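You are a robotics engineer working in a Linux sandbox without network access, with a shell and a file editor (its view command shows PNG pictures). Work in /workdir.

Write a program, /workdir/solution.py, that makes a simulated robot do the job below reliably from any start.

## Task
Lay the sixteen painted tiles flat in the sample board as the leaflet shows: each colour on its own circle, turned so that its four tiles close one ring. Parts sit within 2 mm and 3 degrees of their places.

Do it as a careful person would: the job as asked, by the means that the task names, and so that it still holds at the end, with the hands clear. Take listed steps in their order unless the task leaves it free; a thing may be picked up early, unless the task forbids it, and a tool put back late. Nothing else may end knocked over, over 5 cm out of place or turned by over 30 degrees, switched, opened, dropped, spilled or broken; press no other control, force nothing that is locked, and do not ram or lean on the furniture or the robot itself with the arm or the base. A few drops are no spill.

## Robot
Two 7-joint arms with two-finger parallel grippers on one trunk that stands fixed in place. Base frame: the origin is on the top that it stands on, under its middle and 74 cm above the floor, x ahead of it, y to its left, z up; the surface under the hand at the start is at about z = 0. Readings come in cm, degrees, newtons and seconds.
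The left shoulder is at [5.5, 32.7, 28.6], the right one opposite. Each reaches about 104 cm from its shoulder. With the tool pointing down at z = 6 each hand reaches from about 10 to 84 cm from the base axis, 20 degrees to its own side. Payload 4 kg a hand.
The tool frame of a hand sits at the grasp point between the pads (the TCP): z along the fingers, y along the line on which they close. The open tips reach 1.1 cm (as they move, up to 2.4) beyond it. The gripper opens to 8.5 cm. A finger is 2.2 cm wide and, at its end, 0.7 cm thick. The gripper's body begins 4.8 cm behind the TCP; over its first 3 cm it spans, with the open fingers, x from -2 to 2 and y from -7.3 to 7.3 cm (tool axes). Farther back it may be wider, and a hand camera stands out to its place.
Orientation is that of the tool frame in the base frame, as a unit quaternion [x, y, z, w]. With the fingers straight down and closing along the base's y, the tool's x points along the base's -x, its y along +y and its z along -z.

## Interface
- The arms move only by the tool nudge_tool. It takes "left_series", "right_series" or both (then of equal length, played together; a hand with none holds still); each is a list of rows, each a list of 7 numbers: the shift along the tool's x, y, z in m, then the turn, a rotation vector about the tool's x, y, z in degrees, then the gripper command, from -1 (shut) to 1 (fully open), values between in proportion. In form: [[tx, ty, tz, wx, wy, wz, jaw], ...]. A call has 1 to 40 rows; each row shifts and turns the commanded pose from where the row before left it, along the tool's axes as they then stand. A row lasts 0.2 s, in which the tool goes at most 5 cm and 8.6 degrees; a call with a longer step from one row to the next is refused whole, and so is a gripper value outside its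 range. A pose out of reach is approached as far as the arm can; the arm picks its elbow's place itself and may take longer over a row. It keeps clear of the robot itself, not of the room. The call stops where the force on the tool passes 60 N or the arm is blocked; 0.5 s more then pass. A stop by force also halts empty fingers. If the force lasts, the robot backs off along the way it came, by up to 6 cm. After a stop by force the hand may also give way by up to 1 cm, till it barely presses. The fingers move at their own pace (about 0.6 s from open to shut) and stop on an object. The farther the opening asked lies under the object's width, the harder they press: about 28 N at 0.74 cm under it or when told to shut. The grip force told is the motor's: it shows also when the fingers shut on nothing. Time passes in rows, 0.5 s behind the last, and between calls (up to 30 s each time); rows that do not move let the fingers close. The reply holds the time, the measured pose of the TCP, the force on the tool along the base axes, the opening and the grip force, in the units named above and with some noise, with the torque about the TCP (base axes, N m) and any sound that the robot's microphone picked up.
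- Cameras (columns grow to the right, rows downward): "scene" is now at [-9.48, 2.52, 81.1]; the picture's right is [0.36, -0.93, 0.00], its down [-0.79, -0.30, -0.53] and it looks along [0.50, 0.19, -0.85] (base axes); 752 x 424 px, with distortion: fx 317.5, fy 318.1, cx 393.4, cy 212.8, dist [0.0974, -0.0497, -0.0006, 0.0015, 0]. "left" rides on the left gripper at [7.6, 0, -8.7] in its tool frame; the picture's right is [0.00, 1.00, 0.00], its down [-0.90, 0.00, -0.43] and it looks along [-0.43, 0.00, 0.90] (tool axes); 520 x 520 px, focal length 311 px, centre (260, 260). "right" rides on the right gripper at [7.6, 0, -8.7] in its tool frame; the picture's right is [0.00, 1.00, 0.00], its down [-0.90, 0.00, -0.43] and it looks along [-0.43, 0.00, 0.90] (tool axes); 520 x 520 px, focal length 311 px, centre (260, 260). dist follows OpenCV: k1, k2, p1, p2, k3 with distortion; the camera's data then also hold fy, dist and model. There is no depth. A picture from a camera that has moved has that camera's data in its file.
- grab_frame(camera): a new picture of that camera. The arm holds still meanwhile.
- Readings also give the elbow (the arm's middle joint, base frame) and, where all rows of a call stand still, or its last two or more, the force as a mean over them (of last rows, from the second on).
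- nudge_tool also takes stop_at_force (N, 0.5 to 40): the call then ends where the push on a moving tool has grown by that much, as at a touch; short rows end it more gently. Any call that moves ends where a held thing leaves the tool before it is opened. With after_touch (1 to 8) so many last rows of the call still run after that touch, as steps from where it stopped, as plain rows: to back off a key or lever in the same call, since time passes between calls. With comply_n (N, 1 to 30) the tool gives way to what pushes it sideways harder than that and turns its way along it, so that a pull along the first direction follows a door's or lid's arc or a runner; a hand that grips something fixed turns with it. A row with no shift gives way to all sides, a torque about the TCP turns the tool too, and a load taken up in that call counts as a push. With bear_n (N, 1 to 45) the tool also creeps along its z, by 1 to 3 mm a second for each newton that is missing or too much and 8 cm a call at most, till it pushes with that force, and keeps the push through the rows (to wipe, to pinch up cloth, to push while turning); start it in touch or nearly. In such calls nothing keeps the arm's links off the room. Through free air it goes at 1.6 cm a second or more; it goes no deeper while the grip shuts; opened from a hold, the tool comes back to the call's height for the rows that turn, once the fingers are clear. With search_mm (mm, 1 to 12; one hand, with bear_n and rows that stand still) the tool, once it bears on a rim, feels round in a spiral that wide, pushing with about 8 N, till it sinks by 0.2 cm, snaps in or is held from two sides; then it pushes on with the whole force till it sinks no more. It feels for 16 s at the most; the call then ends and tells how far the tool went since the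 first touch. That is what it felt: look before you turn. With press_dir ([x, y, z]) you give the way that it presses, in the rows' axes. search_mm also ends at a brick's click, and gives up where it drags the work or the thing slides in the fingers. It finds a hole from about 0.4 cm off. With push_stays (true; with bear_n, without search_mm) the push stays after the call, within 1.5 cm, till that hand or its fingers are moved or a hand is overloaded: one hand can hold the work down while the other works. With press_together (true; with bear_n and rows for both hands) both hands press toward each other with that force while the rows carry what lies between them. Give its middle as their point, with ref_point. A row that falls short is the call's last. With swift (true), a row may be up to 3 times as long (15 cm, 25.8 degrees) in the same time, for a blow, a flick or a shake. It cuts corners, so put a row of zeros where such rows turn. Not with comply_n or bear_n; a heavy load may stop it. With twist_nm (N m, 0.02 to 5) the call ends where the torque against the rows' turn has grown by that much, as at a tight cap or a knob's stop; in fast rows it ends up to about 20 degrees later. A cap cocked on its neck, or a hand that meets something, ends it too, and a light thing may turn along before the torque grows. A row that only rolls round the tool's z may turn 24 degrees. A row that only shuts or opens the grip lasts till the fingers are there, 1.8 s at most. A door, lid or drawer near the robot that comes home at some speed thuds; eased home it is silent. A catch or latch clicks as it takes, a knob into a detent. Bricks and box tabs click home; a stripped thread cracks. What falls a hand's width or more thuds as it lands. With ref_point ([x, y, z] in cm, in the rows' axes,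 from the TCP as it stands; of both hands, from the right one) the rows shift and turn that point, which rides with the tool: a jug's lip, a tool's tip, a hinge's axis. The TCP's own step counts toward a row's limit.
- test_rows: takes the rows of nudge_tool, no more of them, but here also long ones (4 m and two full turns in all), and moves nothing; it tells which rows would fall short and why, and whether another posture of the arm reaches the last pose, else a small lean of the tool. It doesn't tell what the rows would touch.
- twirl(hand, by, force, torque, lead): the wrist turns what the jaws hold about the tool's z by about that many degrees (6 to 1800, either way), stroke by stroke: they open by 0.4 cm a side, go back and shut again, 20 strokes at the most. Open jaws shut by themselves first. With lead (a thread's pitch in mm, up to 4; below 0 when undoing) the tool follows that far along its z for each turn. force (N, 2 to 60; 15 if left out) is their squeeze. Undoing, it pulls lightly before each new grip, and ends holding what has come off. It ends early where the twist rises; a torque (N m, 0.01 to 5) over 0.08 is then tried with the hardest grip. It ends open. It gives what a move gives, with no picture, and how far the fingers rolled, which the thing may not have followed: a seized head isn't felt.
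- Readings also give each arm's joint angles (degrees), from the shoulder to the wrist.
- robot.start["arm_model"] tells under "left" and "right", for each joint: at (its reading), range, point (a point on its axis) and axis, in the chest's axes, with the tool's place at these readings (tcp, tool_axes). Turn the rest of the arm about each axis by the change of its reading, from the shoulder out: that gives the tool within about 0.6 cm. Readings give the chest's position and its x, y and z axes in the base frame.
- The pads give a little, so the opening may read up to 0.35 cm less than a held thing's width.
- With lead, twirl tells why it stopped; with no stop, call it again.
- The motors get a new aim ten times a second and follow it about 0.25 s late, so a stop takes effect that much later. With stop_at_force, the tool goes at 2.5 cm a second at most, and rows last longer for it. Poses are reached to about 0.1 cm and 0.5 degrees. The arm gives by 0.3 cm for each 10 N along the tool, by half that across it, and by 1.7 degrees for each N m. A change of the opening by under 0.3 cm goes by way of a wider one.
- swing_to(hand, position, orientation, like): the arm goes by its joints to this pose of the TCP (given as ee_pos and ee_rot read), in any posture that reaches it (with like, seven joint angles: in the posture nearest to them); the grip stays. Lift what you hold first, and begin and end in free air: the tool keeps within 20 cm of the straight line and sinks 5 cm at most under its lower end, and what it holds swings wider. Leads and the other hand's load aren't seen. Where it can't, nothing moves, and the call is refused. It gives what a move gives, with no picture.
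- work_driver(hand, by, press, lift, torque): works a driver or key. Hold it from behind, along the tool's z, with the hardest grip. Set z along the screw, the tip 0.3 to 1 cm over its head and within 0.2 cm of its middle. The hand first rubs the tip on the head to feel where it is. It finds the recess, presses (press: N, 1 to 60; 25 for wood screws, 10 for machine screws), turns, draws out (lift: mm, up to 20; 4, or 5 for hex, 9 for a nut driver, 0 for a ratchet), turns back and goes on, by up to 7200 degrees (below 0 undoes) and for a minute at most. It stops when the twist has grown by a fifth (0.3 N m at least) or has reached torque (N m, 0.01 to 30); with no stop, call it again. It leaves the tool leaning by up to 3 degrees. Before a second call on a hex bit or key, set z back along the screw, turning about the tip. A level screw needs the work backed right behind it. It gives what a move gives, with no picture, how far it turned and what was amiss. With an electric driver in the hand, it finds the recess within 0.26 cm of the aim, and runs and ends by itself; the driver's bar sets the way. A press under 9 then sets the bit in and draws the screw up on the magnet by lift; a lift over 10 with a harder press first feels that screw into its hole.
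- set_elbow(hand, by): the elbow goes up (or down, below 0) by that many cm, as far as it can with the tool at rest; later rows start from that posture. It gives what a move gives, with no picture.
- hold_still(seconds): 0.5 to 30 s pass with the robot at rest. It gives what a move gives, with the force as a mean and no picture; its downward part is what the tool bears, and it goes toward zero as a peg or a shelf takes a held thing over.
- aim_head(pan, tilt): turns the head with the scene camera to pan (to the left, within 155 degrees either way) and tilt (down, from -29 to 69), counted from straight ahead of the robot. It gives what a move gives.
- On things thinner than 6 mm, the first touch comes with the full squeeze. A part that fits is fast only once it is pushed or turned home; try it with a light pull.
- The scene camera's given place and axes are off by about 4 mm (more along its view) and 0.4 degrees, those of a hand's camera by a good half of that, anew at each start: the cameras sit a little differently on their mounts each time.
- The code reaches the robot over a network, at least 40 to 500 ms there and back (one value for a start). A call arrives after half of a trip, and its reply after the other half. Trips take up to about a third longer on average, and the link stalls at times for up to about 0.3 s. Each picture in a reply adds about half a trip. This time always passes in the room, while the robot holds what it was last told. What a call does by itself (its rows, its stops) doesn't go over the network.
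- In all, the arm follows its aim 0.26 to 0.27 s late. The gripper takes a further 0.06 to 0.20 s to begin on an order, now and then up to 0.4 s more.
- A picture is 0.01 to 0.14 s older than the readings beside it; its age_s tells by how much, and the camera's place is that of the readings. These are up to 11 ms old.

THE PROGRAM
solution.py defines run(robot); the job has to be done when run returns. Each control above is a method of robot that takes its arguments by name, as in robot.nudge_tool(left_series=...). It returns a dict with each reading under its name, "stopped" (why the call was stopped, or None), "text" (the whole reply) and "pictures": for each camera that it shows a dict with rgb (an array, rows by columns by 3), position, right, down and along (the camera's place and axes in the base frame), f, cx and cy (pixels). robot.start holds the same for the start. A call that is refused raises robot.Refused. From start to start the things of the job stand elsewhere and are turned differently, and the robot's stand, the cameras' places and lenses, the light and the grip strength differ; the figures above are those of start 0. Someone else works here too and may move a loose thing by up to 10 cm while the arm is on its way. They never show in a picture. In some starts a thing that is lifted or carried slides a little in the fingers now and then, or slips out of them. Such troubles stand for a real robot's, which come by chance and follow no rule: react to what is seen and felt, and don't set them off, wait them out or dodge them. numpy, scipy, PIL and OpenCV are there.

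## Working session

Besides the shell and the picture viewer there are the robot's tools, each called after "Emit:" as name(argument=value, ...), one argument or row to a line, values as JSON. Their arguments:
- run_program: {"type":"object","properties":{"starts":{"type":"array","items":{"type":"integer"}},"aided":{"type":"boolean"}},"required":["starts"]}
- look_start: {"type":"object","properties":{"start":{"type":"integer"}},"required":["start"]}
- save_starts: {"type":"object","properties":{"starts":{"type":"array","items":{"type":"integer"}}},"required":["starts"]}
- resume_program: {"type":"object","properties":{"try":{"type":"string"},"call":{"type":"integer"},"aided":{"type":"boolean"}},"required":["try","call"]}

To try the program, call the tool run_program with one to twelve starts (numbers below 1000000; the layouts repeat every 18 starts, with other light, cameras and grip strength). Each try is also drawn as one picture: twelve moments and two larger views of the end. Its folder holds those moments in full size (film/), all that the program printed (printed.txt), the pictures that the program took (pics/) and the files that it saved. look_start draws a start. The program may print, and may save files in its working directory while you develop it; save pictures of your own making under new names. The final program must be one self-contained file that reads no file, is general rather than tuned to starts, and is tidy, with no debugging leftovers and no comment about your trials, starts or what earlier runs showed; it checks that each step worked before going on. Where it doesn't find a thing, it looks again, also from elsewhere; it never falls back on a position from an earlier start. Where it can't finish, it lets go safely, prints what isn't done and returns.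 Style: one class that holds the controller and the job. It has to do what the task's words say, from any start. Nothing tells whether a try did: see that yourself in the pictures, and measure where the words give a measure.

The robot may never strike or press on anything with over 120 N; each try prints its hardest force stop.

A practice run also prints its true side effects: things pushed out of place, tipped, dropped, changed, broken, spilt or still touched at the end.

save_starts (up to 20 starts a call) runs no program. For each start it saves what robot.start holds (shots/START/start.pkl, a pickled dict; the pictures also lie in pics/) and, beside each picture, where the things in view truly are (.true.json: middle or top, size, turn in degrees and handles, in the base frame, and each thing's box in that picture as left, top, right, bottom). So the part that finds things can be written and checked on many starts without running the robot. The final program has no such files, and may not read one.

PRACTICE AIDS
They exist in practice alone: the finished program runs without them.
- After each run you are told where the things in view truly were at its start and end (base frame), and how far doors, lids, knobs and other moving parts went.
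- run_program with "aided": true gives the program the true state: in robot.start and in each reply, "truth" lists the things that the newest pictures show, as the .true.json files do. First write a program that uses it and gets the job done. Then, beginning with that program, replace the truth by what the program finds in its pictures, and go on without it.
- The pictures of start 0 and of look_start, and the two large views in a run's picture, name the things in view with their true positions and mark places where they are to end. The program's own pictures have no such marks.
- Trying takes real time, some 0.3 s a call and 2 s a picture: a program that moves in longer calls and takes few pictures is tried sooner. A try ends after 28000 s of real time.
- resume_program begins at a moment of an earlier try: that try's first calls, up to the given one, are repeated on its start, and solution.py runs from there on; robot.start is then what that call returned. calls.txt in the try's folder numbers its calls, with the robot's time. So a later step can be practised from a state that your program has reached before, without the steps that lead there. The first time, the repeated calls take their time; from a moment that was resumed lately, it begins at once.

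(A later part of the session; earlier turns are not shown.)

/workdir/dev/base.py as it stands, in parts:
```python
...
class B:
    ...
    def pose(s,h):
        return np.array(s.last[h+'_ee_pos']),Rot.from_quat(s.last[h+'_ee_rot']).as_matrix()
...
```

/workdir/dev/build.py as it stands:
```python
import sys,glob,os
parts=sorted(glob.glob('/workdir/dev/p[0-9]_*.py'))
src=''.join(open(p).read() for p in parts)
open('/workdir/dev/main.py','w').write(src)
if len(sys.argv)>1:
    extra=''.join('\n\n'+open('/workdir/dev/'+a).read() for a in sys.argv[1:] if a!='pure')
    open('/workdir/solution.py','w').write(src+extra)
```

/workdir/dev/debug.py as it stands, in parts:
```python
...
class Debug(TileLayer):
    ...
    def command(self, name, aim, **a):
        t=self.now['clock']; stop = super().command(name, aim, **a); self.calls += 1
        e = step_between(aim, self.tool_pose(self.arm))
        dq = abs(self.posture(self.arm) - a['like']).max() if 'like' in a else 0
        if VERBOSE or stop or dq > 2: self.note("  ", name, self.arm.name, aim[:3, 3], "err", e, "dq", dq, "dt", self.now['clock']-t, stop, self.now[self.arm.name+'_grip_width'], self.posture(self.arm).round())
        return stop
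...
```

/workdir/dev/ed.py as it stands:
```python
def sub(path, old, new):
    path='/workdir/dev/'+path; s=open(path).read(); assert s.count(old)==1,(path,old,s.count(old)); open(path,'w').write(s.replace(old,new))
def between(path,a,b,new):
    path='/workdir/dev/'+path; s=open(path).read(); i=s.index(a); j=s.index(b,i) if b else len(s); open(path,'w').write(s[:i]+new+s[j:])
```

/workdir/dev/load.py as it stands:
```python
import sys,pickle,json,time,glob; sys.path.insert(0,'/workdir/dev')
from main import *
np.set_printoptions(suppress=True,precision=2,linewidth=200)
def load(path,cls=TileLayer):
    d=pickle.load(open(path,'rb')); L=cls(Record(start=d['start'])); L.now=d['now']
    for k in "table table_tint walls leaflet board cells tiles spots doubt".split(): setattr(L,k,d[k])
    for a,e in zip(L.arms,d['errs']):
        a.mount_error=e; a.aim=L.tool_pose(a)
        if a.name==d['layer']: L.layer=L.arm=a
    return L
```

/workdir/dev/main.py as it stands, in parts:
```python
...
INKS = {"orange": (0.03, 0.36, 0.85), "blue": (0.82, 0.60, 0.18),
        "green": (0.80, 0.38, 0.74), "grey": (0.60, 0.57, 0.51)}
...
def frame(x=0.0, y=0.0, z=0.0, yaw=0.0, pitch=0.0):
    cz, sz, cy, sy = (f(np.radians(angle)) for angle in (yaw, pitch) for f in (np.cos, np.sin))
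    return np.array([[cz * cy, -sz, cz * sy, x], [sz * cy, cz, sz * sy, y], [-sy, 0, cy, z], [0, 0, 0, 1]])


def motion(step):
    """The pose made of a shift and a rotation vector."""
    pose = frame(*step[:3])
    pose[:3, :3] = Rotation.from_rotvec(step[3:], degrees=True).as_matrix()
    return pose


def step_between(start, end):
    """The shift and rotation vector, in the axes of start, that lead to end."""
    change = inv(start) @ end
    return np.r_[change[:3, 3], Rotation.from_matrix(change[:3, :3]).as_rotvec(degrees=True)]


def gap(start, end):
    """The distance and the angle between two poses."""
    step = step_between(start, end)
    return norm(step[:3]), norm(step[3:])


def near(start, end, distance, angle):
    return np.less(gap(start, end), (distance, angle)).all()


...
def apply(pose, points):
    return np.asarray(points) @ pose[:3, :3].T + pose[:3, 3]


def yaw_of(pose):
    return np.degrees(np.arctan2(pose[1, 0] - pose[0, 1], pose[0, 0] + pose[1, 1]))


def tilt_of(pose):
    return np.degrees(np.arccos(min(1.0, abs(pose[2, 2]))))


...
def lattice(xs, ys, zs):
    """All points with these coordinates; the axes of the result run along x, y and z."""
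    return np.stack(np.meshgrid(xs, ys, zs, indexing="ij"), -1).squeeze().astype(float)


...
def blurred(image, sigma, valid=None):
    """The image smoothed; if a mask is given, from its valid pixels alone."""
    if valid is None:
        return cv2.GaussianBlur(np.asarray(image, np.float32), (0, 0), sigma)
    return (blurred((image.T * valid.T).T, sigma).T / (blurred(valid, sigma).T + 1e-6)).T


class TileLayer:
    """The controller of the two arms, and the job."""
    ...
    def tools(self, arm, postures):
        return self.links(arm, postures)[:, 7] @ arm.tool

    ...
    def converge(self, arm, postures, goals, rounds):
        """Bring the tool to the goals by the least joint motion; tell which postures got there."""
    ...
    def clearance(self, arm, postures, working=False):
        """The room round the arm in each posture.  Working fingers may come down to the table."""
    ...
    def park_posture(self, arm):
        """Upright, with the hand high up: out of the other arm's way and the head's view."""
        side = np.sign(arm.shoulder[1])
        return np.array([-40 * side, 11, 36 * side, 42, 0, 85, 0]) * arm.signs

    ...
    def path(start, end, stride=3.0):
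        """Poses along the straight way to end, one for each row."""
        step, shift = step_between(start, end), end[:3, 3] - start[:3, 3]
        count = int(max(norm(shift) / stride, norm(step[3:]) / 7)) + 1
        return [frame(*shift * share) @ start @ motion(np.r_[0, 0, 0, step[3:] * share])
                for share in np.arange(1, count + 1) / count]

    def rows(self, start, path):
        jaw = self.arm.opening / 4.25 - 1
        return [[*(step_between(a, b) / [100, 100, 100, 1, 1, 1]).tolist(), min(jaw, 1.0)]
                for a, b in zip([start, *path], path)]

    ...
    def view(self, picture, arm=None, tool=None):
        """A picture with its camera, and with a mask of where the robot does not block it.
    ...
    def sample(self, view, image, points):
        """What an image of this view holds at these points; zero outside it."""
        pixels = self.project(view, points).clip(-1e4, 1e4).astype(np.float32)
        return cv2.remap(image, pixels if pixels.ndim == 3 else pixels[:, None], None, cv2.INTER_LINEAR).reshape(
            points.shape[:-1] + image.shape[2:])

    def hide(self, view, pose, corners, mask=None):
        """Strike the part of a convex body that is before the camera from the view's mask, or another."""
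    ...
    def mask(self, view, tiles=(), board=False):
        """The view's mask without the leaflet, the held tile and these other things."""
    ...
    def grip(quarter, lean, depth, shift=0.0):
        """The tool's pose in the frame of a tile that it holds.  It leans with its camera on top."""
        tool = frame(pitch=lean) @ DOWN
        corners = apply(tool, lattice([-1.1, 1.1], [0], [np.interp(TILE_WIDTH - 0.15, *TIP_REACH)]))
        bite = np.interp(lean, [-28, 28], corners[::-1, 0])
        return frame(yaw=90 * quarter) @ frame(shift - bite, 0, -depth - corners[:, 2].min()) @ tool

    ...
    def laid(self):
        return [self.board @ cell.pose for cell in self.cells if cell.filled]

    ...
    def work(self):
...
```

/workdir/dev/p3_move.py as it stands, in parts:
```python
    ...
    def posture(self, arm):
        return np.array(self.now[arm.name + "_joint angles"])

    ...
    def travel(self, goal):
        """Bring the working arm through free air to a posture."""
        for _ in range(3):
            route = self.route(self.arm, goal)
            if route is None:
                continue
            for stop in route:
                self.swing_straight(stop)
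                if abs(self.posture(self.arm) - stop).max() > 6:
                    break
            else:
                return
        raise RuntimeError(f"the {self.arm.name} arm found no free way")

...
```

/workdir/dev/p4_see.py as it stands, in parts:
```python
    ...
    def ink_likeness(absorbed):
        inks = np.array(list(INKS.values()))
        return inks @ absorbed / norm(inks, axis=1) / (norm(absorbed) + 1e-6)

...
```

```bash
cd /workdir/dev; python3 - <<'EOF'
from ed import *
sub('p3_move.py','abs(self.posture(self.arm) - stop).max() > 6','abs(self.posture(self.arm) - stop).max() > 15')
sub('debug.py','self.posture(self.arm).round())','self.posture(self.arm).round(), "room", self.table and self.clearance(self.arm, self.posture(self.arm)[None], self.board is not None)[0])')
EOF
cat > fake.py <<'EOF'
"""kinematic stand-in for planning tests: python3 dev/fake.py survey.pkl ..."""
from load import *
import copy
class Refused(Exception): pass
class Fake:
    Refused=Refused
    def __init__(s,d):
        s.start=d['start']; s.d=d; s.K=TileLayer(Record(start=s.start)); s.now=dict(s.start); s.tiles=copy.deepcopy(d['tiles']); s.held=None
        s.arms={a.name:a for a in s.K.arms}; s.cmd={n:a.aim for n,a in s.arms.items()}; s.log=[]
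    def setq(s,h,q):
        T=s.K.tools(s.arms[h],q[None])[0]; s.now=dict(s.now); s.now[h+'_joint angles']=q; s.now[h+'_ee_pos']=T[:3,3]; s.now[h+'_ee_rot']=Rotation.from_matrix(T[:3,:3]).as_quat()
        if s.held and s.held[0]==h: s.held[1].pose=T@s.held[2]
        return T
    def nudge_tool(s,left_series=None,right_series=None,stop_at_force=None):
        h='left' if left_series else 'right'; rows=left_series or right_series; assert len(rows)<=40
        for r in rows:
            assert norm(r[:3])<=0.05 and norm(r[3:6])<=8.6 and abs(r[6])<=1,r
            s.cmd[h]=s.cmd[h]@motion(np.array(r[:6])*[100,100,100,1,1,1])
            q=s.K.converge(s.arms[h],np.array(s.now[h+'_joint angles'])[None],s.cmd[h],4)[0][0]; T=s.setq(h,q)
            w=4.25*(r[6]+1)
            if w<4 and not s.held:
                for t in s.tiles:
                    if norm(t.pose[:3,3]-apply(T,[0,0,1.8]))<2.6:
                        rel=inv(T)@t.pose; a=np.degrees(np.arctan2(rel[1,0],rel[1,1])); rel=rel@frame(yaw=-((a+45)%90-45)); s.held=(h,t,rel)
            if w>5.2 and s.held and s.held[0]==h:
                t=s.held[1]; t.pose=frame(*t.pose[:2,3],2.7 if t.pose[2,3]>2 else .9,yaw_of(t.pose)); s.held=None
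            s.now[h+'_grip_width']=4.85 if s.held and s.held[0]==h else w
        s.now['clock']+=0.2*len(rows)+0.8; return s.now
    def swing_to(s,hand,position,orientation,like):
        s.now['clock']+=1.2+abs(np.array(like)-s.now[hand+'_joint angles']).max()/15
        s.cmd[hand]=s.setq(hand,np.array(like)); return s.now
    def aim_head(s,pan,tilt): return s.now
    def grab_frame(s,camera):
        p=dict(s.start['pictures'][camera])
        if camera!='scene':
            C=s.K.tools(s.arms[camera],np.array(s.now[camera+'_joint angles'])[None])[0]@s.arms[camera].mount
            p.update(position=C[:3,3],right=C[:3,0],down=C[:3,1],along=C[:3,2])
        else:
            C=frame(-9.5,0,81,0,62)@np.array([[0,0,1,0],[-1,0,0,0],[0,-1,0,0],[0,0,0,1.]]); p.update(position=C[:3,3],right=C[:3,0],down=C[:3,1],along=C[:3,2])
        return {'pictures':{camera:p}}
class T(TileLayer):
    quiet=True
    def note(s,*w):
        if w[0]=='move':
            s.robot.log.append((w[1],w[6][2]>2,round(w[8]),round(w[10])))
            if not s.quiet: print(round(s.now['clock']),round(time.time()-s.t0),*w)
    def find_table(s,v): s.table,s.walls=s.robot.d['table'],s.robot.d['walls']
    def find_board_from_afar(s,v): return s.robot.d['board']
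    def find_leaflet(s,v): s.leaflet=s.robot.d['leaflet']
    def table_share(s,v):
        m=np.ones(v.open.shape,np.uint8)
        for t in s.robot.tiles: s.hide(v,t.pose,lattice([-2.5,2.5],[-2.5,2.5],[0]),m)
        return np.float32(m)
    def fit_board(s,views,board,reaches,arm=None): return s.robot.d['board'],1
    def read_circles(s,v): s.cells=[Record(colour=c.colour,pose=c.pose,filled=False) for c in s.robot.d['cells']]
    def seen(s,v,t): return Record(pose=t.pose.copy(),colour=t.colour,match=1,grain=norm(t.pose[:3,3]-v.pose[:3,3])/311)
    def fit_tile(s,v,pose,mask,level=False):
        t=min(s.robot.tiles,key=lambda t:gap(t.pose,pose)[0]); return s.seen(v,t) if gap(t.pose,pose)[0]<1 else None
    def find_tiles(s,v):
        m=s.mask(v); return [s.seen(v,t) for t in s.robot.tiles if norm(t.pose[:3,3]-v.pose[:3,3])<48 and s.sample(v,m,apply(t.pose,s.ornament.points)).mean()>0.8 and not any(near(t.pose,p,.7,15) for p in s.laid())]
if __name__=='__main__':
    for p in [a for a in sys.argv[1:] if a!='-v']:
        R=Fake(pickle.load(open(p,'rb'))); L=T(R); L.quiet='-v' not in sys.argv; L.t0=time.time(); L.work()
        print(p,L.layer.name,len(L.laid()),'laid; sim',round(R.now['clock']),'cpu',round(time.time()-L.t0),'leans',[m[2] for m in R.log if m[1] and m[2]],'fetches',[(m[0],m[2],m[3]) for m in R.log if not m[1]],flush=True)
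EOF
cd ..; python3 dev/build.py; mkdir -p lay; for s in 0 2 13; do cp runs/008_start$s/survey.pkl lay/$s.pkl; done; timeout 500 python3 dev/fake.py lay/0.pkl -v
```

```text
75 4 move right orange [27.17 -3.37  0.9 ] 51.63908363917915 to [37.36 11.2   2.7 ] lean 0.0 skew 0.0 12.01732590352115 [  17.63   37.21  -53.    117.59   41.95   46.26 -134.43]
96 4 move right orange [15.75 21.37  0.9 ] -148.925136856946 to [37.33  5.9   2.7 ] lean 0.0 skew 0.0 12.472401529388456 [  68.44   46.25  -20.57   79.69   17.58   57.2  -151.65]
116 5 move right orange [76.1  -9.03  0.9 ] 9.05008769955692 to [42.66 11.18  2.7 ] lean 14.999999999999996 skew 0.0 28.41465837274334 [  8.18  62.22 -33.99  51.27  38.57  60.39 -29.12]
141 7 move left orange [77.87 16.68  0.9 ] -77.5620629025229 to [64.5  0.5  0.9] lean 14.999999999999996 skew 0.0 67.97452593433346 [ 19.8   76.78  77.57  30.9  -87.69  94.39 -93.26]
171 7 move right orange [64.5  0.5  0.9] -77.56206289988161 to [42.63  5.88  2.7 ] lean 0.0 skew 0.0 128.77750152598753 [ 29.69  61.33   0.    42.76   0.    75.91 -17.26]
198 8 move right blue [ 47.79 -21.86   0.9 ] -88.6365005498351 to [54.63  5.83  2.7 ] lean 0.0 skew 0.0 7.2993250759320265 [ 14.77  31.84   0.   106.13  -0.    42.02 -13.4 ]
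216 8 move right blue [10.49  9.88  0.9 ] -57.770507765612706 to [54.66 11.13  2.7 ] lean 0.0 skew 0.0 9.948539811528601 [ 66.03  34.81 -26.13 105.65  21.08  44.36 -71.15]
236 8 move right blue [ 36.81 -20.53   0.9 ] 114.50748816927556 to [49.36 11.16  2.7 ] lean 0.0 skew 0.0 11.869003146902477 [ 21.84  22.68   0.01 124.54  -0.    32.77   2.68]
259 12 move right blue [  7.09 -24.21   0.9 ] 177.28049405130454 to [24.5 -7.5  0.9] lean 45.0 skew 0.0 61.34746900689098 [  48.22   57.38  -57.28  125.31 -148.73  -71.71  -46.61]
296 13 move right blue [24.5 -7.5  0.9] 177.28049405127715 to [49.33  5.86  2.7 ] lean 0.0 skew 0.0 109.42089532516188 [   3.64   55.21  -84.54  125.95 -116.96  -66.53  -34.89]
314 14 move right green [21.22 11.84  0.9 ] -12.500403212611277 to [42.61 -0.82  2.7 ] lean 0.0 skew 0.0 7.787894829406933 [  44.22   44.43  -44.33   96.79 -143.03  -54.44  -25.26]
332 14 move right green [ 76.2  -21.37   0.9 ] 134.78047311285425 to [37.31 -0.8   2.7 ] lean 0.0 skew 0.0 14.516651482575815 [   4.83   72.94  -31.07   20.92 -150.42  -88.95   29.33]
354 15 move right green [13.71 -1.96  0.9 ] -71.03236805616123 to [37.29 -6.1   2.7 ] lean 0.0 skew 0.0 22.08863819646241 [  26.08   55.53  -84.01  125.23 -116.72  -66.63   55.15]
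379 15 move right green [72.54  4.09  0.9 ] 98.44303137531226 to [42.59 -6.12  2.7 ] lean 14.999999999999996 skew 0.0 133.88708351922878 [ 36.89  62.76  16.61  42.29 -10.22  62.14 -18.8 ]
407 15 move right grey [ 59.76 -25.02   0.9 ] -6.176249444274044 to [54.61 -0.87  2.7 ] lean 0.0 skew 0.0 8.932651290574077 [ 8.31 43.16  0.   82.43  0.   54.4  75.52]
427 16 move right grey [66.86 12.62  0.9 ] -59.18622065916357 to [49.31 -0.84  2.7 ] lean 14.999999999999996 skew 0.0 28.933456423784854 [ 48.4   63.16  33.32  45.91 -32.    62.3    6.92]
448 17 move right grey [ 19.95 -14.91   0.9 ] 153.7569990019914 to [49.29 -6.14  2.7 ] lean 14.999999999999996 skew 0.0 31.22392051380995 [ -86.34  -33.7  -121.91  126.55  -27.49   52.19   47.21]
476 18 move right grey [86.21  2.94  0.9 ] -29.518484518246378 to [68.5 -7.5  0.9] lean 45.0 skew 0.0 56.188125880502355 [-158.01  -75.84 -133.08   39.49  -92.95   64.35   83.36]
498 18 move right grey [68.5 -7.5  0.9] -29.518484533653094 to [54.59 -6.17  2.7 ] lean 0.0 skew 0.0 110.57504779899796 [-143.32  -70.4  -115.66   41.13  -58.12   89.1   150.17]
lay/0.pkl right 16 laid; sim 531 cpu 18 leans [15, 15, 15, 15] fetches [('left', 15, 0), ('right', 45, 0), ('right', 45, 0)]
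```

```bash
cd /workdir; python3 dev/build.py debug.py
```

```text
(no output)
```

Emit:
run_program(
  starts=[0],
)

```text
start 0: the program ran to its end; ended at 290 s after 109 calls; force stops 0; side effects: none; picture: runs/010_start0/film.png
truly, at the start (base frame, cm): sample board middle [46.0, 1.7, 1.1], turned 0.0 degrees; orange tile middle [76.1, -9.0, 0.5], turned 9.0 degrees; orange tile middle [27.2, -3.3, 0.5], turned 52.0 degrees; orange tile middle [15.7, 21.3, 0.5], turned -149.0 degrees; orange tile middle [77.8, 16.7, 0.5], turned -78.0 degrees; blue tile middle [10.5, 9.8, 0.5], turned -58.0 degrees; blue tile middle [36.9, -20.6, 0.5], turned 115.0 degrees; blue tile middle [7.1, -24.2, 0.5], turned 177.0 degrees; blue tile middle [47.9, -21.9, 0.5], turned -89.0 degrees; green tile middle [72.5, 4.1, 0.5], turned 98.0 degrees; green tile middle [21.2, 11.8, 0.5], turned -12.0 degrees; green tile middle [13.8, -2.0, 0.5], turned -71.0 degrees; green tile middle [76.2, -21.4, 0.5], turned 135.0 degrees; grey tile middle [59.8, -25.1, 0.5], turned -6.0 degrees; grey tile middle [86.2, 3.0, 0.5], turned -29.0 degrees; grey tile middle [66.9, 12.6, 0.5], turned -59.0 degrees
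truly, at the end (base frame, cm): sample board middle [46.0, 1.7, 1.1], turned 0.0 degrees; orange tile middle [42.6, 5.8, 2.3], turned -90.0 degrees; blue tile middle [10.5, 9.9, 0.5], turned -57.0 degrees; blue tile middle [36.9, -20.6, 0.5], turned 115.0 degrees; blue tile middle [7.1, -24.2, 0.5], turned 177.0 degrees; blue tile middle [54.6, 5.9, 2.3], turned -90.0 degrees; green tile middle [72.5, 4.1, 0.5], turned 98.0 degrees; green tile middle [21.2, 11.8, 0.5], turned -12.0 degrees; green tile middle [13.8, -2.0, 0.5], turned -71.0 degrees; green tile middle [76.2, -21.4, 0.5], turned 135.0 degrees; grey tile middle [59.8, -25.1, 0.5], turned -6.0 degrees; grey tile middle [86.2, 3.0, 0.5], turned -29.0 degrees; grey tile middle [66.9, 12.6, 0.5], turned -59.0 degrees; grey tile middle [20.0, -14.9, 0.5], turned 154.0 degrees; leaflet middle [44.8, 30.2, 13.3], turned -1.0 degrees
Trouble: the tile in the fingers is not to be made out
Not done: 0 orange, 3 blue, 4 green, 4 grey tiles
5 laid 395 s real 35 s cpu
```

```bash
cd /workdir; sed -n '20,$p' runs/010_start0/log.txt | grep -v "swing_to\|nudge" | cut -c1-230; ls runs/010_start0/pics | wc -l; ls runs/010_start0/pics | tail -4
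```

```text
69s/87r/13c #19 tiles 11 laid 0 [[blue [  7.03 -24.12   0.9 ] 177.263 0.896] [green [13.73 -1.86  0.9 ] -71.137 0.971] [blue [ 36.88 -20.68   0.9 ] 114.372 0.985] [grey [ 19.97 -14.83   0.9 ] 153.750 0.975]]
75s/95r/16c #21 tiles 14 laid 0 [[orange [15.67 21.47  0.9 ] -148.983 0.971] [blue [10.37  9.96  0.9 ] -57.834 0.976] [green [21.13 11.91  0.9 ] -12.547 0.979] [orange [27.07 -3.34  0.9 ] 51.525 0.974] [green [13.59 -1.9   0.9 ] -
85s/106r/18c #23 tiles 16 laid 0 [[grey [66.82 12.58  0.9 ] -59.376 0.976] [green [72.47  4.04  0.9 ] 98.292 0.984] [orange [77.83 16.6   0.9 ] -77.739 0.974] [grey [86.12  2.86  0.9 ] -29.568 0.973]]
85s/106r/18c #23 move right orange [27.07 -3.34  0.9 ] 51.525 to [37.35 11.25  2.7 ] lean 0.000 skew 0.000 11.667 [ 54.42  25.52   0.01 118.94  -0.    35.53 -92.88]
95s/118r/19c #26 tiles 16 laid 0 [[orange [27.14 -3.3   0.9 ] 51.541 0.976] [grey [ 19.85 -14.89   0.9 ] 153.595 0.977]]
104s/131r/19c #30 board fit [45.96  2.36] -0.433 185 220 0.299
104s/131r/19c #30 in hand [-0.12 -0.18  0.13 -1.15  0.04  0.15] 0.878 5.000
106s/133r/19c #31 poised [ 0.03  0.01  0.59 -0.24 -0.19  0.12]
107s/135r/19c #32 lowered 0.204 [-0.02 -0.02  0.26 -0.24 -0.08  0.12] [1.000 -0.200 0.100]
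111s/142r/20c #35 seat [ 0.1   0.06  0.05 -0.19 -0.23  0.27] 0.062 0.976
111s/142r/20c #35 tiles 15 laid 1 [[green [21.06 11.93  0.9 ] -12.591 0.985] [orange [37.31 11.17  2.75] 89.835 0.976]]
111s/142r/21c #35 move right orange [15.67 21.47  0.9 ] -148.983 to [37.33  5.77  2.7 ] lean 0.000 skew 0.000 14.447 [  91.33   45.15   20.73   80.63  -17.34   57.35 -125.81]
120s/152r/21c #38 tiles 15 laid 1 [[blue [10.31  9.84  0.9 ] -57.839 0.982] [orange [15.61 21.38  0.9 ] -149.077 0.978]]
128s/164r/21c #42 board fit [45.95  2.47] -0.379 195 240 0.218
128s/164r/21c #42 in hand [ 0.11  0.24  0.22  1.53  1.06 -0.22] 0.805 4.970
131s/167r/21c #43 poised [ 0.08  0.01  0.62  0.16 -0.    0.  ]
133s/169r/21c #44 lowered 0.366 [ 0.04  0.05  0.43  0.16 -0.    0.  ] [0.900 -1.700 0.600]
138s/177r/22c #47 seat [ 0.04 -0.02  0.06  0.07  0.69 -0.19] 0.063 0.939
138s/177r/22c #47 tiles 14 laid 2 [[green [21.04 12.03  0.9 ] -12.640 0.944] [orange [37.28  5.9   2.76] 179.432 0.939]]
138s/177r/23c #47 move right orange [76.06 -8.94  0.9 ] 8.945 to [42.66 11.14  2.7 ] lean 15.000 skew 0.000 26.481 [  8.28  62.22 -33.99  51.27  38.62  60.42 -29.35]
148s/188r/24c #50 tiles 14 laid 2 [[green [72.56  4.2   0.9 ] 98.280 0.983] [orange [76.11 -8.99  0.9 ] 8.901 0.971] [grey [86.27  2.98  0.9 ] -29.688 0.966] [green [ 76.12 -21.4    0.9 ] 134.560 0.981]]
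158s/202r/24c #54 board fit [45.98  2.44] -0.309 260 295 0.295
158s/202r/24c #54 in hand [ 0.07 -0.11  0.2  -0.26 -1.63 -0.32] 0.853 4.990
160s/204r/24c #55 poised [ 0.02 -0.02  0.63 -0.26 -0.07 -0.12]
161s/206r/24c #56 lowered 0.264 [ 0.01 -0.02  0.26 -0.24 -0.07 -0.23] [1.100 -0.800 -0.300]
165s/213r/25c #59 seat [-0.1   0.08  0.02 -1.33  0.97  0.22] 0.064 0.970
165s/213r/25c #59 tiles 13 laid 3 [[orange [42.58 11.19  2.72] -0.088 0.970]]
165s/215r/27c #59 move left orange [77.83 16.6   0.9 ] -77.739 to [64.5  0.5  0.9] lean 15.000 skew 0.000 67.945 [ 19.9   76.78  77.58  30.97 -87.68  94.42 -93.11]
182s/234r/28c #63 tiles 13 laid 3 [[grey [66.86 12.59  0.9 ] -59.016 0.970] [orange [77.8  16.67  0.9 ] -77.343 0.973] [grey [86.17  3.01  0.9 ] -29.231 0.976]]
200s/263r/29c #71 tiles 13 laid 3 [[green [72.49  4.11  0.9 ] 98.630 0.985] [orange [64.53  0.47  0.9 ] -77.779 0.952]]
200s/264r/29c #71 move right orange [64.53  0.47  0.9 ] -77.779 to [42.65  5.81  2.7 ] lean 0.000 skew 0.000 128.781 [ 29.66  61.35   0.    42.71   0.    75.93 -17.44]
213s/281r/30c #75 tiles 13 laid 3 [[green [72.58  4.07  0.9 ] 98.240 0.983] [orange [64.54  0.46  0.9 ] -78.179 0.975] [grey [66.94 12.62  0.9 ] -59.427 0.959]]
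222s/295r/30c #79 board fit [45.99  2.44] -0.259 231 273 0.362
222s/295r/30c #79 in hand [0.11 0.16 0.19 1.52 0.57 0.07] 0.851 4.990
224s/297r/30c #80 poised [ 0.06  0.01  0.83  0.03  0.11 -0.01]
225s/299r/30c #81 lowered 0.664 [ 0.05  0.06  0.63  0.15  0.23 -0.01] [-0.800 0.500 -0.200]
230s/308r/32c #84 seat [-0.01 -0.02  0.05  0.02  0.79  0.13] 0.064 0.976
230s/308r/32c #84 tiles 12 laid 4 [[green [21.03 11.99  0.9 ] -12.685 0.958] [orange [42.63  5.81  2.75] -90.128 0.976]]
230s/308r/32c #84 move right blue [ 47.67 -21.95   0.9 ] -88.673 to [54.65  5.75  2.7 ] lean 0.000 skew 0.000 7.279 [ 14.7   31.72   0.   106.38  -0.    41.89 -13.37]
237s/318r/33c #87 tiles 12 laid 4 [[blue [ 47.84 -21.94   0.9 ] -88.804 0.984] [blue [ 36.81 -20.57   0.9 ] 114.489 0.973]]
247s/333r/33c #91 board fit [45.91  2.49] -0.350 119 215 0.785
247s/333r/33c #91 in hand [ 0.11  0.17  0.16  1.45  0.86 -0.14] 0.890 4.980
249s/336r/33c #92 poised [-0.    0.03  0.63 -0.26 -0.06  0.21]
250s/339r/33c #93 lowered 0.286 [ 0.01  0.05  0.33 -0.15  0.06  0.1 ] [0.800 0.200 1.300]
255s/346r/34c #96 seat [-0.08  0.03  0.01  0.19  0.93 -0.04] 0.063 0.986
255s/346r/34c #96 tiles 11 laid 5 [[blue [54.61  5.87  2.71] -90.386 0.986]]
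255s/347r/34c #96 move right blue [10.31  9.84  0.9 ] -57.839 to [54.61 11.09  2.7 ] lean 0.000 skew 0.000 10.360 [ 66.23  34.77 -26.16 105.75  21.1   44.31 -71.48]
262s/355r/35c #99 tiles 11 laid 5 [[blue [10.46  9.82  0.9 ] -57.860 0.979] [green [13.68 -2.07  0.9 ] -71.140 0.971]]
272s/370r/35c #103 board fit [45.94  2.51] -0.240 115 228 0.398
62
127_right.json
127_right.png
131_right.json
131_right.png
```

```bash
cd /workdir; grep "swing_to\|nudge" runs/010_start0/log.txt | tail -26 | cut -c1-200
```

```text
213s/279r/29c #74    swing_to right [64.53  0.47 10.19] err [-0.01  0.02  0.02  0.24 -0.09 -0.07] dq 0.603 dt 3.500 None 6.390 [ 30.  61.   0.  43.  -1.  76. -17.] room 6.407
216s/284r/30c #76    swing_to right [64.54  0.46  2.69] err [ 0.03 -0.04 -0.07 -0.01  0.11  0.  ] dq 0.117 dt 3.300 None 6.390 [ 30.  66.   1.  47.  -1.  67. -18.] room 5.202
218s/286r/30c #77    nudge_tool right [64.54  0.46  2.69] err [-0.01 -0.03 -0.04 -0.01  0.11  0.  ] dq 0 dt 1.800 None 4.990 [ 30.  66.   1.  47.  -1.  67. -18.] room 5.150
222s/292r/30c #78    nudge_tool right [42.65  5.81  6.99] err [ 0.04 -0.05 -0.14  0.    0.    0.03] dq 0 dt 3.800 None 4.990 [ 49.  45.   4.  86.  -3.  50. -44.] room 7.088
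224s/297r/30c #80    swing_to right [42.54  5.93  5.16] err [0.01 0.06 0.03 0.11 0.03 0.01] dq 0.297 dt 2.100 None 4.990 [ 48.  47.   3.  85.  -4.  49. -44.] room 5.649
225s/299r/30c #81    swing_to right [42.54  5.93  4.96] err [0.05 0.05 0.03 0.23 0.15 0.01] dq 0.248 dt 1.200 None 4.990 [ 48.  47.   3.  85.  -4.  49. -44.] room 5.459
227s/302r/30c #82    nudge_tool right [42.54  5.93  4.96] err [0.04 0.05 0.02 0.23 0.15 0.01] dq 0 dt 2.000 None 5.680 [ 48.  47.   3.  85.  -4.  49. -44.] room 5.559
230s/304r/30c #83    nudge_tool right [42.64  5.97 12.46] err [ 0.03 -0.04  0.01  0.23  0.15  0.01] dq 0 dt 2.400 None 5.680 [ 48.  41.   3.  81.  -3.  59. -44.] room 6.811
234s/312r/32c #85    nudge_tool right [42.64  5.97 12.46] err [ 0.02 -0.03  0.03  0.23  0.15  0.01] dq 0 dt 4.700 None 6.390 [ 48.  41.   3.  81.  -3.  59. -44.] room 6.811
237s/316r/32c #86    swing_to right [ 47.67 -21.95  10.05] err [-0.02 -0.01 -0.04  0.34  0.23 -0.16] dq 0.769 dt 2.800 None 6.390 [ 15.  32.   0. 107.  -0.  42. -13.] room 4.165
240s/321r/33c #88    swing_to right [ 47.84 -21.94   2.55] err [-0.02 -0.02  0.03  0.12 -0.11  0.16] dq 0.203 dt 3.100 None 6.390 [ 15.  40.   0. 109.  -1.  31. -13.] room 4.418
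242s/324r/33c #89    nudge_tool right [ 47.84 -21.94   2.55] err [-0.01 -0.01 -0.01  0.11  0.    0.16] dq 0 dt 2.100 None 4.980 [ 15.  40.   0. 109.  -1.  30. -13.] room 4.416
247s/331r/33c #90    nudge_tool right [54.65  5.75  6.85] err [-0.   -0.01 -0.13 -0.11 -0.11 -0.26] dq 0 dt 4.200 None 4.980 [ 40.  55.   3.  63.  -3.  62. -37.] room 7.063
249s/336r/33c #92    swing_to right [54.45  5.92  4.79] err [ 0.04 -0.   -0.03 -0.06 -0.26 -0.21] dq 0.437 dt 2.100 None 4.980 [ 40.  58.   3.  61.  -3.  63. -37.] room 5.400
250s/339r/33c #93    swing_to right [54.45  5.92  4.48] err [ 0.06  0.01 -0.04  0.05 -0.15 -0.1 ] dq 0.383 dt 1.400 None 4.980 [ 40.  58.   3.  61.  -3.  63. -37.] room 5.134
252s/342r/33c #94    nudge_tool right [54.45  5.92  4.48] err [ 0.02  0.01 -0.01  0.05 -0.15 -0.1 ] dq 0 dt 2.000 None 5.670 [ 40.  58.   3.  61.  -3.  62. -37.] room 5.044
255s/344r/33c #95    nudge_tool right [54.55  5.98 11.98] err [ 0.03 -0.04 -0.07  0.05 -0.15 -0.1 ] dq 0 dt 2.400 None 5.670 [ 40.  53.   3.  57.  -3.  72. -37.] room 6.968
258s/349r/34c #97    nudge_tool right [54.55  5.98 11.98] err [ 0.03 -0.04 -0.06  0.05 -0.15 -0.1 ] dq 0 dt 3.800 None 6.420 [ 40.  53.   3.  57.  -3.  72. -37.] room 6.968
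262s/353r/34c #98    swing_to right [10.31  9.84 10.05] err [-0.04 -0.    0.01  0.25 -0.05  0.22] dq 1.463 dt 3.300 None 6.420 [ 67.  34. -25. 106.  20.  44. -70.] room 4.649
265s/357r/35c #100    swing_to right [10.46  9.82  2.55] err [-0.01  0.05  0.06  0.06 -0.22  0.23] dq 0.870 dt 3.100 None 6.420 [ 71.  42. -19. 109.  24.  32. -74.] room 3.997
267s/359r/35c #101    nudge_tool right [10.46  9.82  2.55] err [ 0.02  0.04  0.01  0.14 -0.08  0.23] dq 0 dt 1.800 None 5.000 [ 70.  42. -19. 109.  24.  32. -74.] room 3.930
272s/368r/35c #102    nudge_tool right [54.61 11.09  6.85] err [-0.02  0.16  0.07  0.08 -0.24 -0.03] dq 0 dt 5.200 None 5.000 [ 30.  65. -37.  50.  34.  73.  31.] room 5.725
277s/377r/35c #104    nudge_tool right [10.46  9.82  6.85] err [-0.02  0.1   0.02 -0.06  0.22 -0.02] dq 0 dt 5.000 None 5.000 [ 69.  37. -22. 108.  21.  39. -71.] room 4.201
285s/390r/35c #105    nudge_tool right [10.46  9.82  2.35] err [ 0.06 -0.05 -0.21  0.14 -0.08 -0.13] dq 0 dt 8.600 stopped in row 38 (right hand): the force on the tool changed by as much as was asked
287s/393r/35c #106    nudge_tool right [10.49  9.89  2.56] err [ 0.  0.  0. -0. -0.  0.] dq 0 dt 2.000 None 6.370 [ 71.  42. -19. 109.  24.  32. -73.] room 4.051
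290s/395r/35c #107    nudge_tool right [10.5   9.88 10.06] err [-0.09 -0.09 -0.15 -0.   -0.    0.  ] dq 0 dt 2.500 None 6.370 [ 68.  34. -23. 106.  18.  44. -69.] room 4.897
```

```bash
cd /workdir; ls runs/010_start0/pics/*.png | xargs -n1 basename | tr '\n' ' '; tail -12 runs/010_start0/calls.txt | cut -c1-150; cat runs/010_start0/pics/131_right.json; python3 - <<'EOF'
import cv2,glob,numpy as np
f=sorted(glob.glob('/workdir/runs/010_start0/pics/*_right.png'))
ims=[cv2.imread(p) for p in (f[-1],f[-4],f[-7],f[-6])]
cv2.imwrite('/tmp/a.png',np.vstack([np.hstack(ims[:2]),np.hstack(ims[2:])]))
EOF
```

```text
000_left.png 000_right.png 000_scene.png 005_scene.png 014_scene.png 017_right.png 019_right.png 022_right.png 025_right.png 029_right.png 032_right.png 035_right.png 039_right.png 044_right.png 050_right.png 054_right.png 059_right.png 065_right.png 069_right.png 074_right.png 079_right.png 084_left.png 094_left.png 099_right.png 104_right.png 109_right.png 113_right.png 117_right.png 123_right.png 127_right.png 131_right.png 98 255.1 s grab_frame
99 258.4 s nudge_tool
100 261.7 s swing_to
101 262.1 s grab_frame
102 264.8 s swing_to
103 266.6 s nudge_tool
104 271.8 s nudge_tool
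105 272.3 s grab_frame
106 276.8 s nudge_tool
107 285.4 s nudge_tool
108 287.4 s nudge_tool
109 289.9 s nudge_tool
{"position": [54.83, 18.74, 15.53], "right": [1.0, -0.0064, -0.0022], "down": [-0.0048, -0.9013, 0.433], "along": [-0.0048, -0.433, -0.9013], "f": 310.6, "cx": 260.0, "cy": 260.0, "age_s": 0.108}
```

View /tmp/a.png

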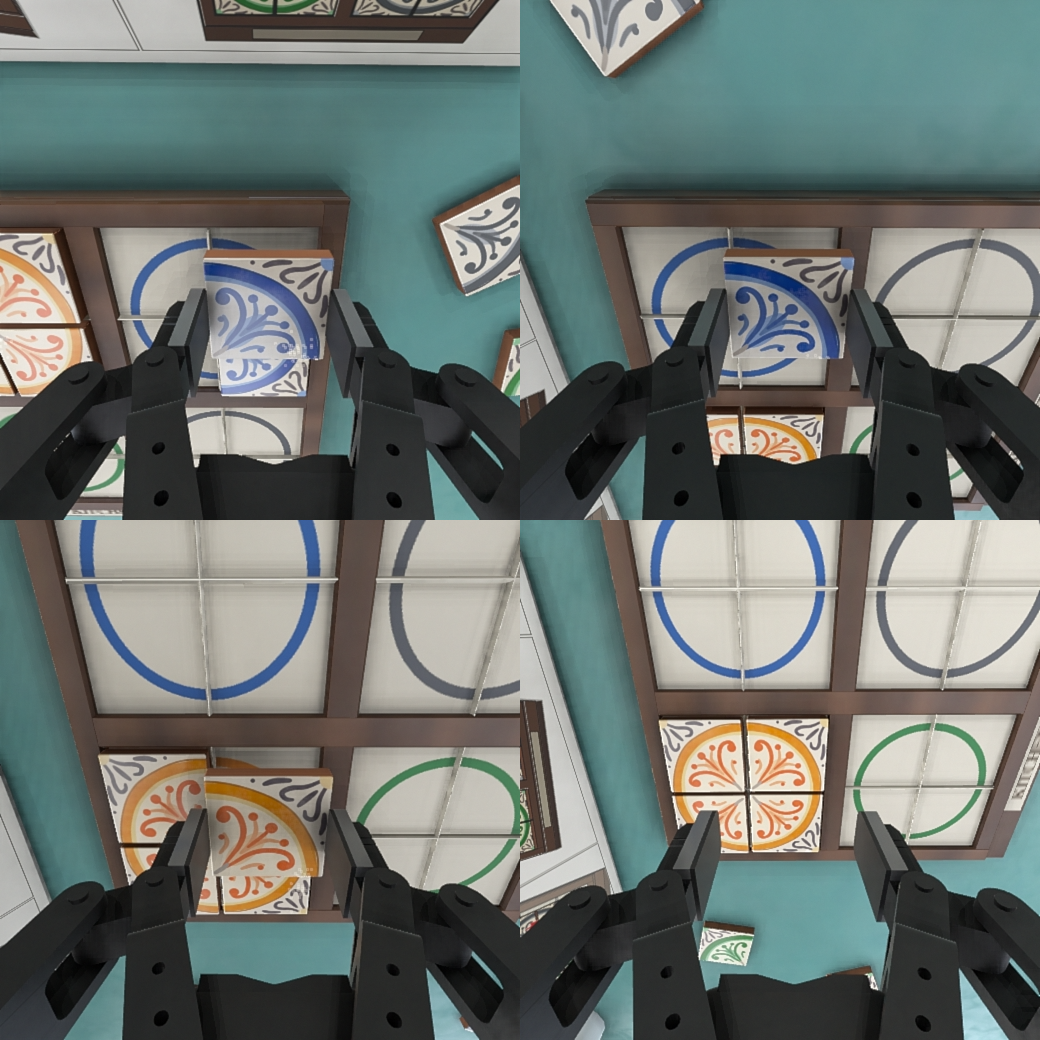

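```bash
cd /workdir; cat >> dev/load.py <<'EOF'
def pic(L,path,width=5.0):
    p=json.load(open(path[:-4]+'.json')); p['rgb']=cv2.imread(path)[:,:,::-1].copy()
    arm=next((a for a in L.arms if a.name in path.split('/')[-1]),None)
    if arm:
        L.now=dict(L.now); L.now[arm.name+'_grip_width']=width
        for a in L.arms: L.now[a.name+'_joint angles']=L.park_posture(a)
    return L.view(p,arm)
EOF
cat > /tmp/t.py <<'EOF'
import sys; sys.path.insert(0,'/workdir/dev')
from load import *
L=load('/workdir/runs/010_start0/end.pkl'); rows=[]
for n,q,lean,d in ((44,0,0,.5),(54,0,0,.5),(69,0,15,.5),(104,0,0,.36),(117,0,0,.5),(131,0,0,.5)):
    v=pic(L,f'/workdir/runs/010_start0/pics/{n:03d}_right.png')
    best=max(range(4),key=lambda q:np.corrcoef(-L.sample(v,v.rgb.min(2),apply(v.tool@inv(L.grip(q,lean,d)),L.ornament.points)).ravel(),blurred(L.ornament.ink,2).ravel())[0,1])
    P=v.tool@inv(L.grip(best,lean,d)); big=lattice(np.arange(-100,100)/32,np.arange(-100,100)/32,[0])
    im=L.sample(v,v.rgb,apply(P,big)); m=L.sample(v,v.open,apply(P,big)); o=im.copy()
    ink=cv2.resize(L.ornament.ink,(150,150)); o[25:175,25:175][(abs(ink-0.55)<0.12)]=(255,0,255); o[m==0]*=0.5
    o[[20,180],:]=255; o[:,[20,180]]=255
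    rows.append(np.vstack([im,o]))
cv2.imwrite('/tmp/a.png',cv2.resize(np.hstack(rows)[:,:,::-1],None,fx=1.3,fy=1.3))
EOF
python3 /tmp/t.py
```

```text
[ WARN:0@2.051] global loadsave.cpp:1063 imwrite_ Unsupported depth image for selected encoder is fallbacked to CV_8U.
```

View /tmp/a.png

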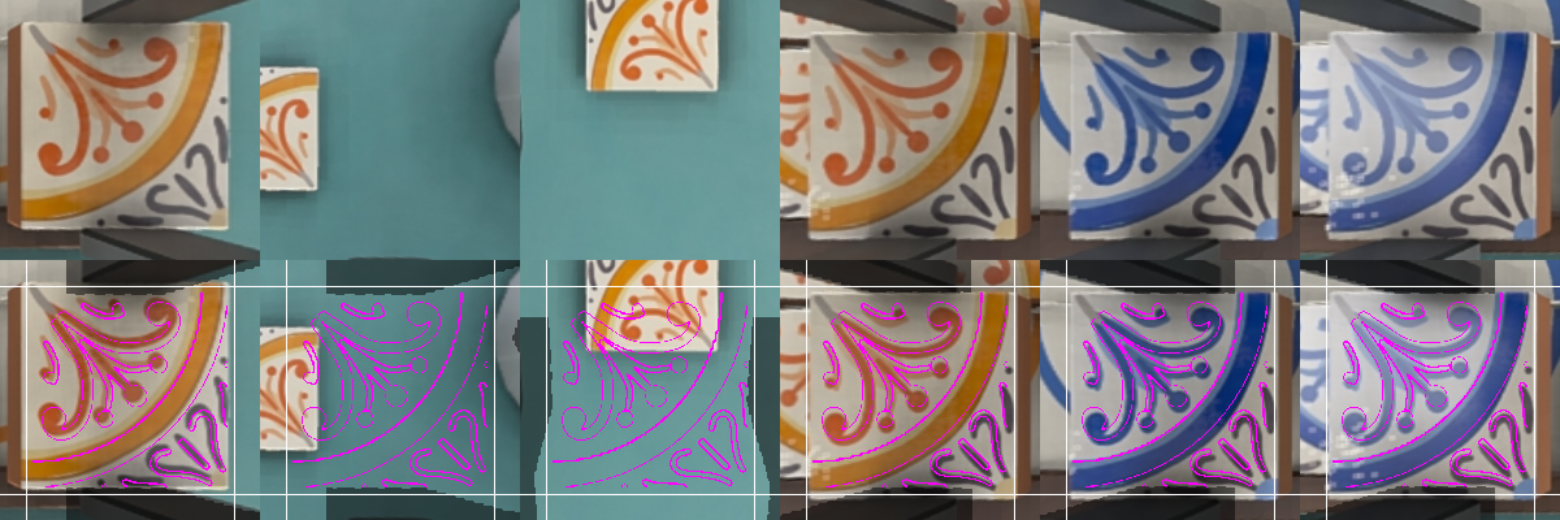

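```bash
cd /workdir/dev; python3 - <<'EOF'
from ed import *
between('p4_see.py','    def fit_tile','    def find_tiles','''    def fit_tile(self, view, pose, mask, level=False):
        """Fit the ornament to a tile near this pose, or give None.  A level tile keeps its height."""
        face, eye = self.ornament, view.pose[:3, 3]
        grain = norm(pose[:3, 3] - eye) / view.focal[0]
        for stage, blur in enumerate([0.28] * 3 + [0.18] * 3 + [0.11] * 2 + [0.06] * 3):
            seen = self.sample(view, mask, apply(pose, face.points)) > 0
            if seen.mean() < 0.55:
                return None
            # Only the detail is compared, so that shade and gloss do not count.
            fine, wide = 16 * max(blur, 0.6 * grain), 16 * (0.25 + 2 * blur)
            light = np.log(self.sample(view, view.rgb, apply(pose, face.points)) + 20)
            detail = (blurred(light, fine, seen) - blurred(light, wide, seen))[seen]
            ink = blurred(face.ink, np.hypot(fine, 10 * grain), seen) - blurred(face.ink, wide, seen)
            slope = ink[seen] @ detail / (ink[seen] @ ink[seen])
            shown = detail @ slope / (slope @ slope + 1e-9)
            if slope.min() > -0.05 or (match := np.corrcoef(shown, ink[seen])[0, 1]) < (0.55 if stage > 2 else 0.15):
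                return None

            # How the ornament would slide over the tile's plane if the tile shifted or turned.
            points = face.points[seen]
            rays = points - apply(inv(pose), eye)
            slide = 16 * np.stack(np.gradient(ink), -1)[seen]
            slide = np.c_[slide, -(slide * rays[:, :2]).sum(1) / rays[:, 2]]
            moves = np.c_[slide, np.radians(np.cross(points, slide))]
            moves[:, 2:5] *= stage > 2 and not level
            terms = np.c_[-moves, ink[seen, None] * (points + [0, 0, 1])]
            trust = np.ones(len(shown))
            for _ in range(2):
                weighted = terms.T * trust
                change = np.linalg.solve(weighted @ terms + np.diag([.3] * 3 + [.003] * 6), weighted @ shown)
                trust = 1 / (1 + ((shown - terms @ change) / 0.15) ** 2)
            pose = pose @ motion(np.clip(change[:6], [-.5] * 3 + [-8] * 3, [.5] * 3 + [8] * 3))
        if match < 0.72 or (seen & face.band).sum() < 50:
            return None
        absorbed = 1 - np.exp(np.median(light[seen & face.band], 0) - np.median(light[seen & (face.ink < 0.01)], 0))
        return Record(pose=pose, colour=list(INKS)[self.ink_likeness(absorbed).argmax()], match=match, grain=grain, absorbed=absorbed)

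''')
EOF
cd ..; python3 dev/build.py; cat > dev/t_inhand.py <<'EOF'
import sys; sys.path.insert(0,'/workdir/dev')
from load import *
for run in sys.argv[1:]:
  L=load(f'{run}/end.pkl'); print(L.layer.mount_error)
  for c in L.cells: c.filled=False
  for f in sorted(glob.glob(f'{run}/pics/*_{L.layer.name}.png'))[1:]:
    v=pic(L,f); lean=tilt_of(v.tool)*np.sign(v.tool[2,0]); out=f[-13:-10]
    if v.tool[2,3]<7.5:
        for q in range(4):
            P=inv(L.grip(q,round(lean/15)*15,.5)); t=L.fit_tile(v,v.tool@P,v.open)
            if t: D=inv(v.tool)@t.pose@frame(yaw=90*q); print(out,'hand',round(lean),step_between(inv(L.grip(0,round(lean/15)*15,.5)),D),t.colour,round(t.match,3),t.absorbed)
    elif v.tool[2,3]<13:
        v=pic(L,f,5.7); t0=time.time(); ts=L.find_tiles(v); dt=time.time()-t0
        for t in ts:
            u=L.fit_tile(v,t.pose,v.open)
            if u: print(out,'free',u.pose[:3,3],Rotation.from_matrix(u.pose[:3,:3]).as_euler('xyz',degrees=True),u.colour,round(u.match,3),round(t.match,3),round(u.grain,3),u.absorbed,round(dt,1))
EOF
python3 dev/t_inhand.py runs/010_start0
```

```text
[-0.2   0.18 -0.27  0.04 -0.32  0.  ]
039 free [27.15 -3.31  0.96] [-0.33  0.22 51.58] orange 0.968 0.968 0.063 [0.04 0.29 0.57] 1.1
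039 free [ 19.87 -14.87   0.94] [  0.08  -0.22 153.54] grey 0.976 0.975 0.076 [0.49 0.47 0.43] 1.1
044 hand 0 [-0.13  0.13  0.04  0.32  0.4   0.19] orange 0.93 [0.04 0.31 0.61]
050 free [20.99 11.94  0.84] [ -0.31   0.29 -12.49] green 0.977 0.976 0.1 [0.64 0.39 0.6 ] 1.1
050 free [37.31 11.18  2.75] [-0.26  0.09 89.91] orange 0.963 0.963 0.063 [0.07 0.33 0.69] 1.1
054 free [10.34  9.86  0.95] [  0.24   0.48 -57.97] blue 0.978 0.978 0.068 [0.66 0.54 0.19] 0.5
054 free [15.63 21.36  0.95] [   0.22    0.11 -149.04] orange 0.948 0.948 0.063 [0.06 0.32 0.67] 0.5
059 hand 0 [-0.18  0.11  0.12  0.16  0.91  0.08] orange 0.857 [0.07 0.31 0.49]
065 free [21.13 11.96  1.  ] [ -0.44  -0.08 -12.44] green 0.965 0.965 0.095 [0.63 0.37 0.57] 1.3
065 free [37.28  5.9   2.75] [  0.26   0.23 179.54] orange 0.941 0.941 0.064 [0.05 0.27 0.5 ] 1.3
065 free [37.25 11.26  2.71] [ 0.05 -0.22 89.89] orange 0.955 0.955 0.072 [0.08 0.31 0.58] 1.3
069 free [72.54  4.24  0.84] [ 0.39 -0.4  98.33] green 0.983 0.983 0.079 [0.48 0.3  0.43] 0.9
069 free [76.11 -8.99  0.87] [-1.16  1.41  9.02] orange 0.925 0.924 0.065 [0.06 0.34 0.79] 0.9
069 free [86.27  2.98  0.91] [ -0.27  -0.21 -29.74] grey 0.972 0.972 0.076 [0.52 0.49 0.44] 0.9
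069 free [ 76.12 -21.37   0.95] [ -0.47  -0.38 134.5 ] green 0.985 0.984 0.078 [0.4  0.23 0.34] 0.9
074 hand 15 [-0.02  0.11  0.06  0.45 -0.04 -0.1 ] orange 0.927 [0.08 0.34 0.78]
079 free [42.57 11.19  2.7 ] [-0.66  1.1  -0.14] orange 0.93 0.93 0.065 [0.07 0.33 0.76] 1.9
079 free [37.27 11.21  2.76] [-0.18  0.13 89.96] orange 0.961 0.961 0.071 [0.07 0.33 0.68] 1.9
099 free [72.58  4.07  0.87] [ 1.29 -0.01 98.28] green 0.982 0.981 0.059 [0.68 0.38 0.62] 0.9
099 free [64.55  0.46  0.92] [  0.08   0.44 -78.26] orange 0.943 0.943 0.064 [0.06 0.33 0.72] 0.9
099 free [66.93 12.64  0.85] [ -0.53   0.29 -59.28] grey 0.976 0.975 0.07 [0.42 0.4  0.35] 0.9
104 hand 0 [-0.06  0.12 -0.09 -0.08  0.36  0.13] orange 0.913 [0.08 0.35 0.65]
109 free [21.03 11.99  0.91] [ -0.25   0.15 -12.58] green 0.966 0.966 0.117 [0.47 0.32 0.43] 2.1
109 free [42.6  11.2   2.71] [-0.38  0.48 -0.07] orange 0.97 0.97 0.067 [0.06 0.31 0.6 ] 2.1
109 free [37.3   5.89  2.71] [ -0.07  -0.25 179.57] orange 0.958 0.958 0.073 [0.07 0.32 0.69] 2.1
109 free [42.63  5.81  2.74] [  0.23   0.33 -90.02] orange 0.944 0.944 0.065 [0.05 0.32 0.7 ] 2.1
113 free [ 47.85 -21.94   0.92] [  0.15   0.46 -88.9 ] blue 0.961 0.961 0.063 [0.76 0.58 0.19] 0.7
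113 free [ 36.8  -20.57   0.9 ] [  0.04  -0.21 114.38] blue 0.955 0.955 0.083 [0.71 0.57 0.22] 0.7
117 hand 0 [-0.1   0.11  0.05 -0.25  0.42 -0.07] blue 0.94 [0.65 0.55 0.23]
123 free [37.24  5.96  2.72] [  0.12  -0.2  179.61] orange 0.937 0.937 0.1 [0.1  0.33 0.67] 1.4
123 free [54.62  5.87  2.73] [  0.19   0.65 -90.38] blue 0.973 0.973 0.063 [0.69 0.56 0.2 ] 1.4
123 free [42.58  5.88  2.74] [ -0.07   0.12 -90.05] orange 0.945 0.945 0.086 [0.08 0.33 0.69] 1.4
123 free [37.38 11.27  2.85] [-0.1  -0.21 89.69] orange 0.96 0.96 0.1 [0.09 0.25 0.43] 1.4
127 free [10.48  9.83  0.95] [  0.13   0.76 -58.04] blue 0.963 0.963 0.063 [0.66 0.54 0.2 ] 0.9
127 free [13.69 -2.05  0.93] [  0.23  -0.01 -71.06] green 0.974 0.974 0.079 [0.5  0.31 0.44] 0.9
131 hand 0 [-0.1   0.11  0.12 -0.3   0.83  0.08] blue 0.885 [0.59 0.51 0.24]
```

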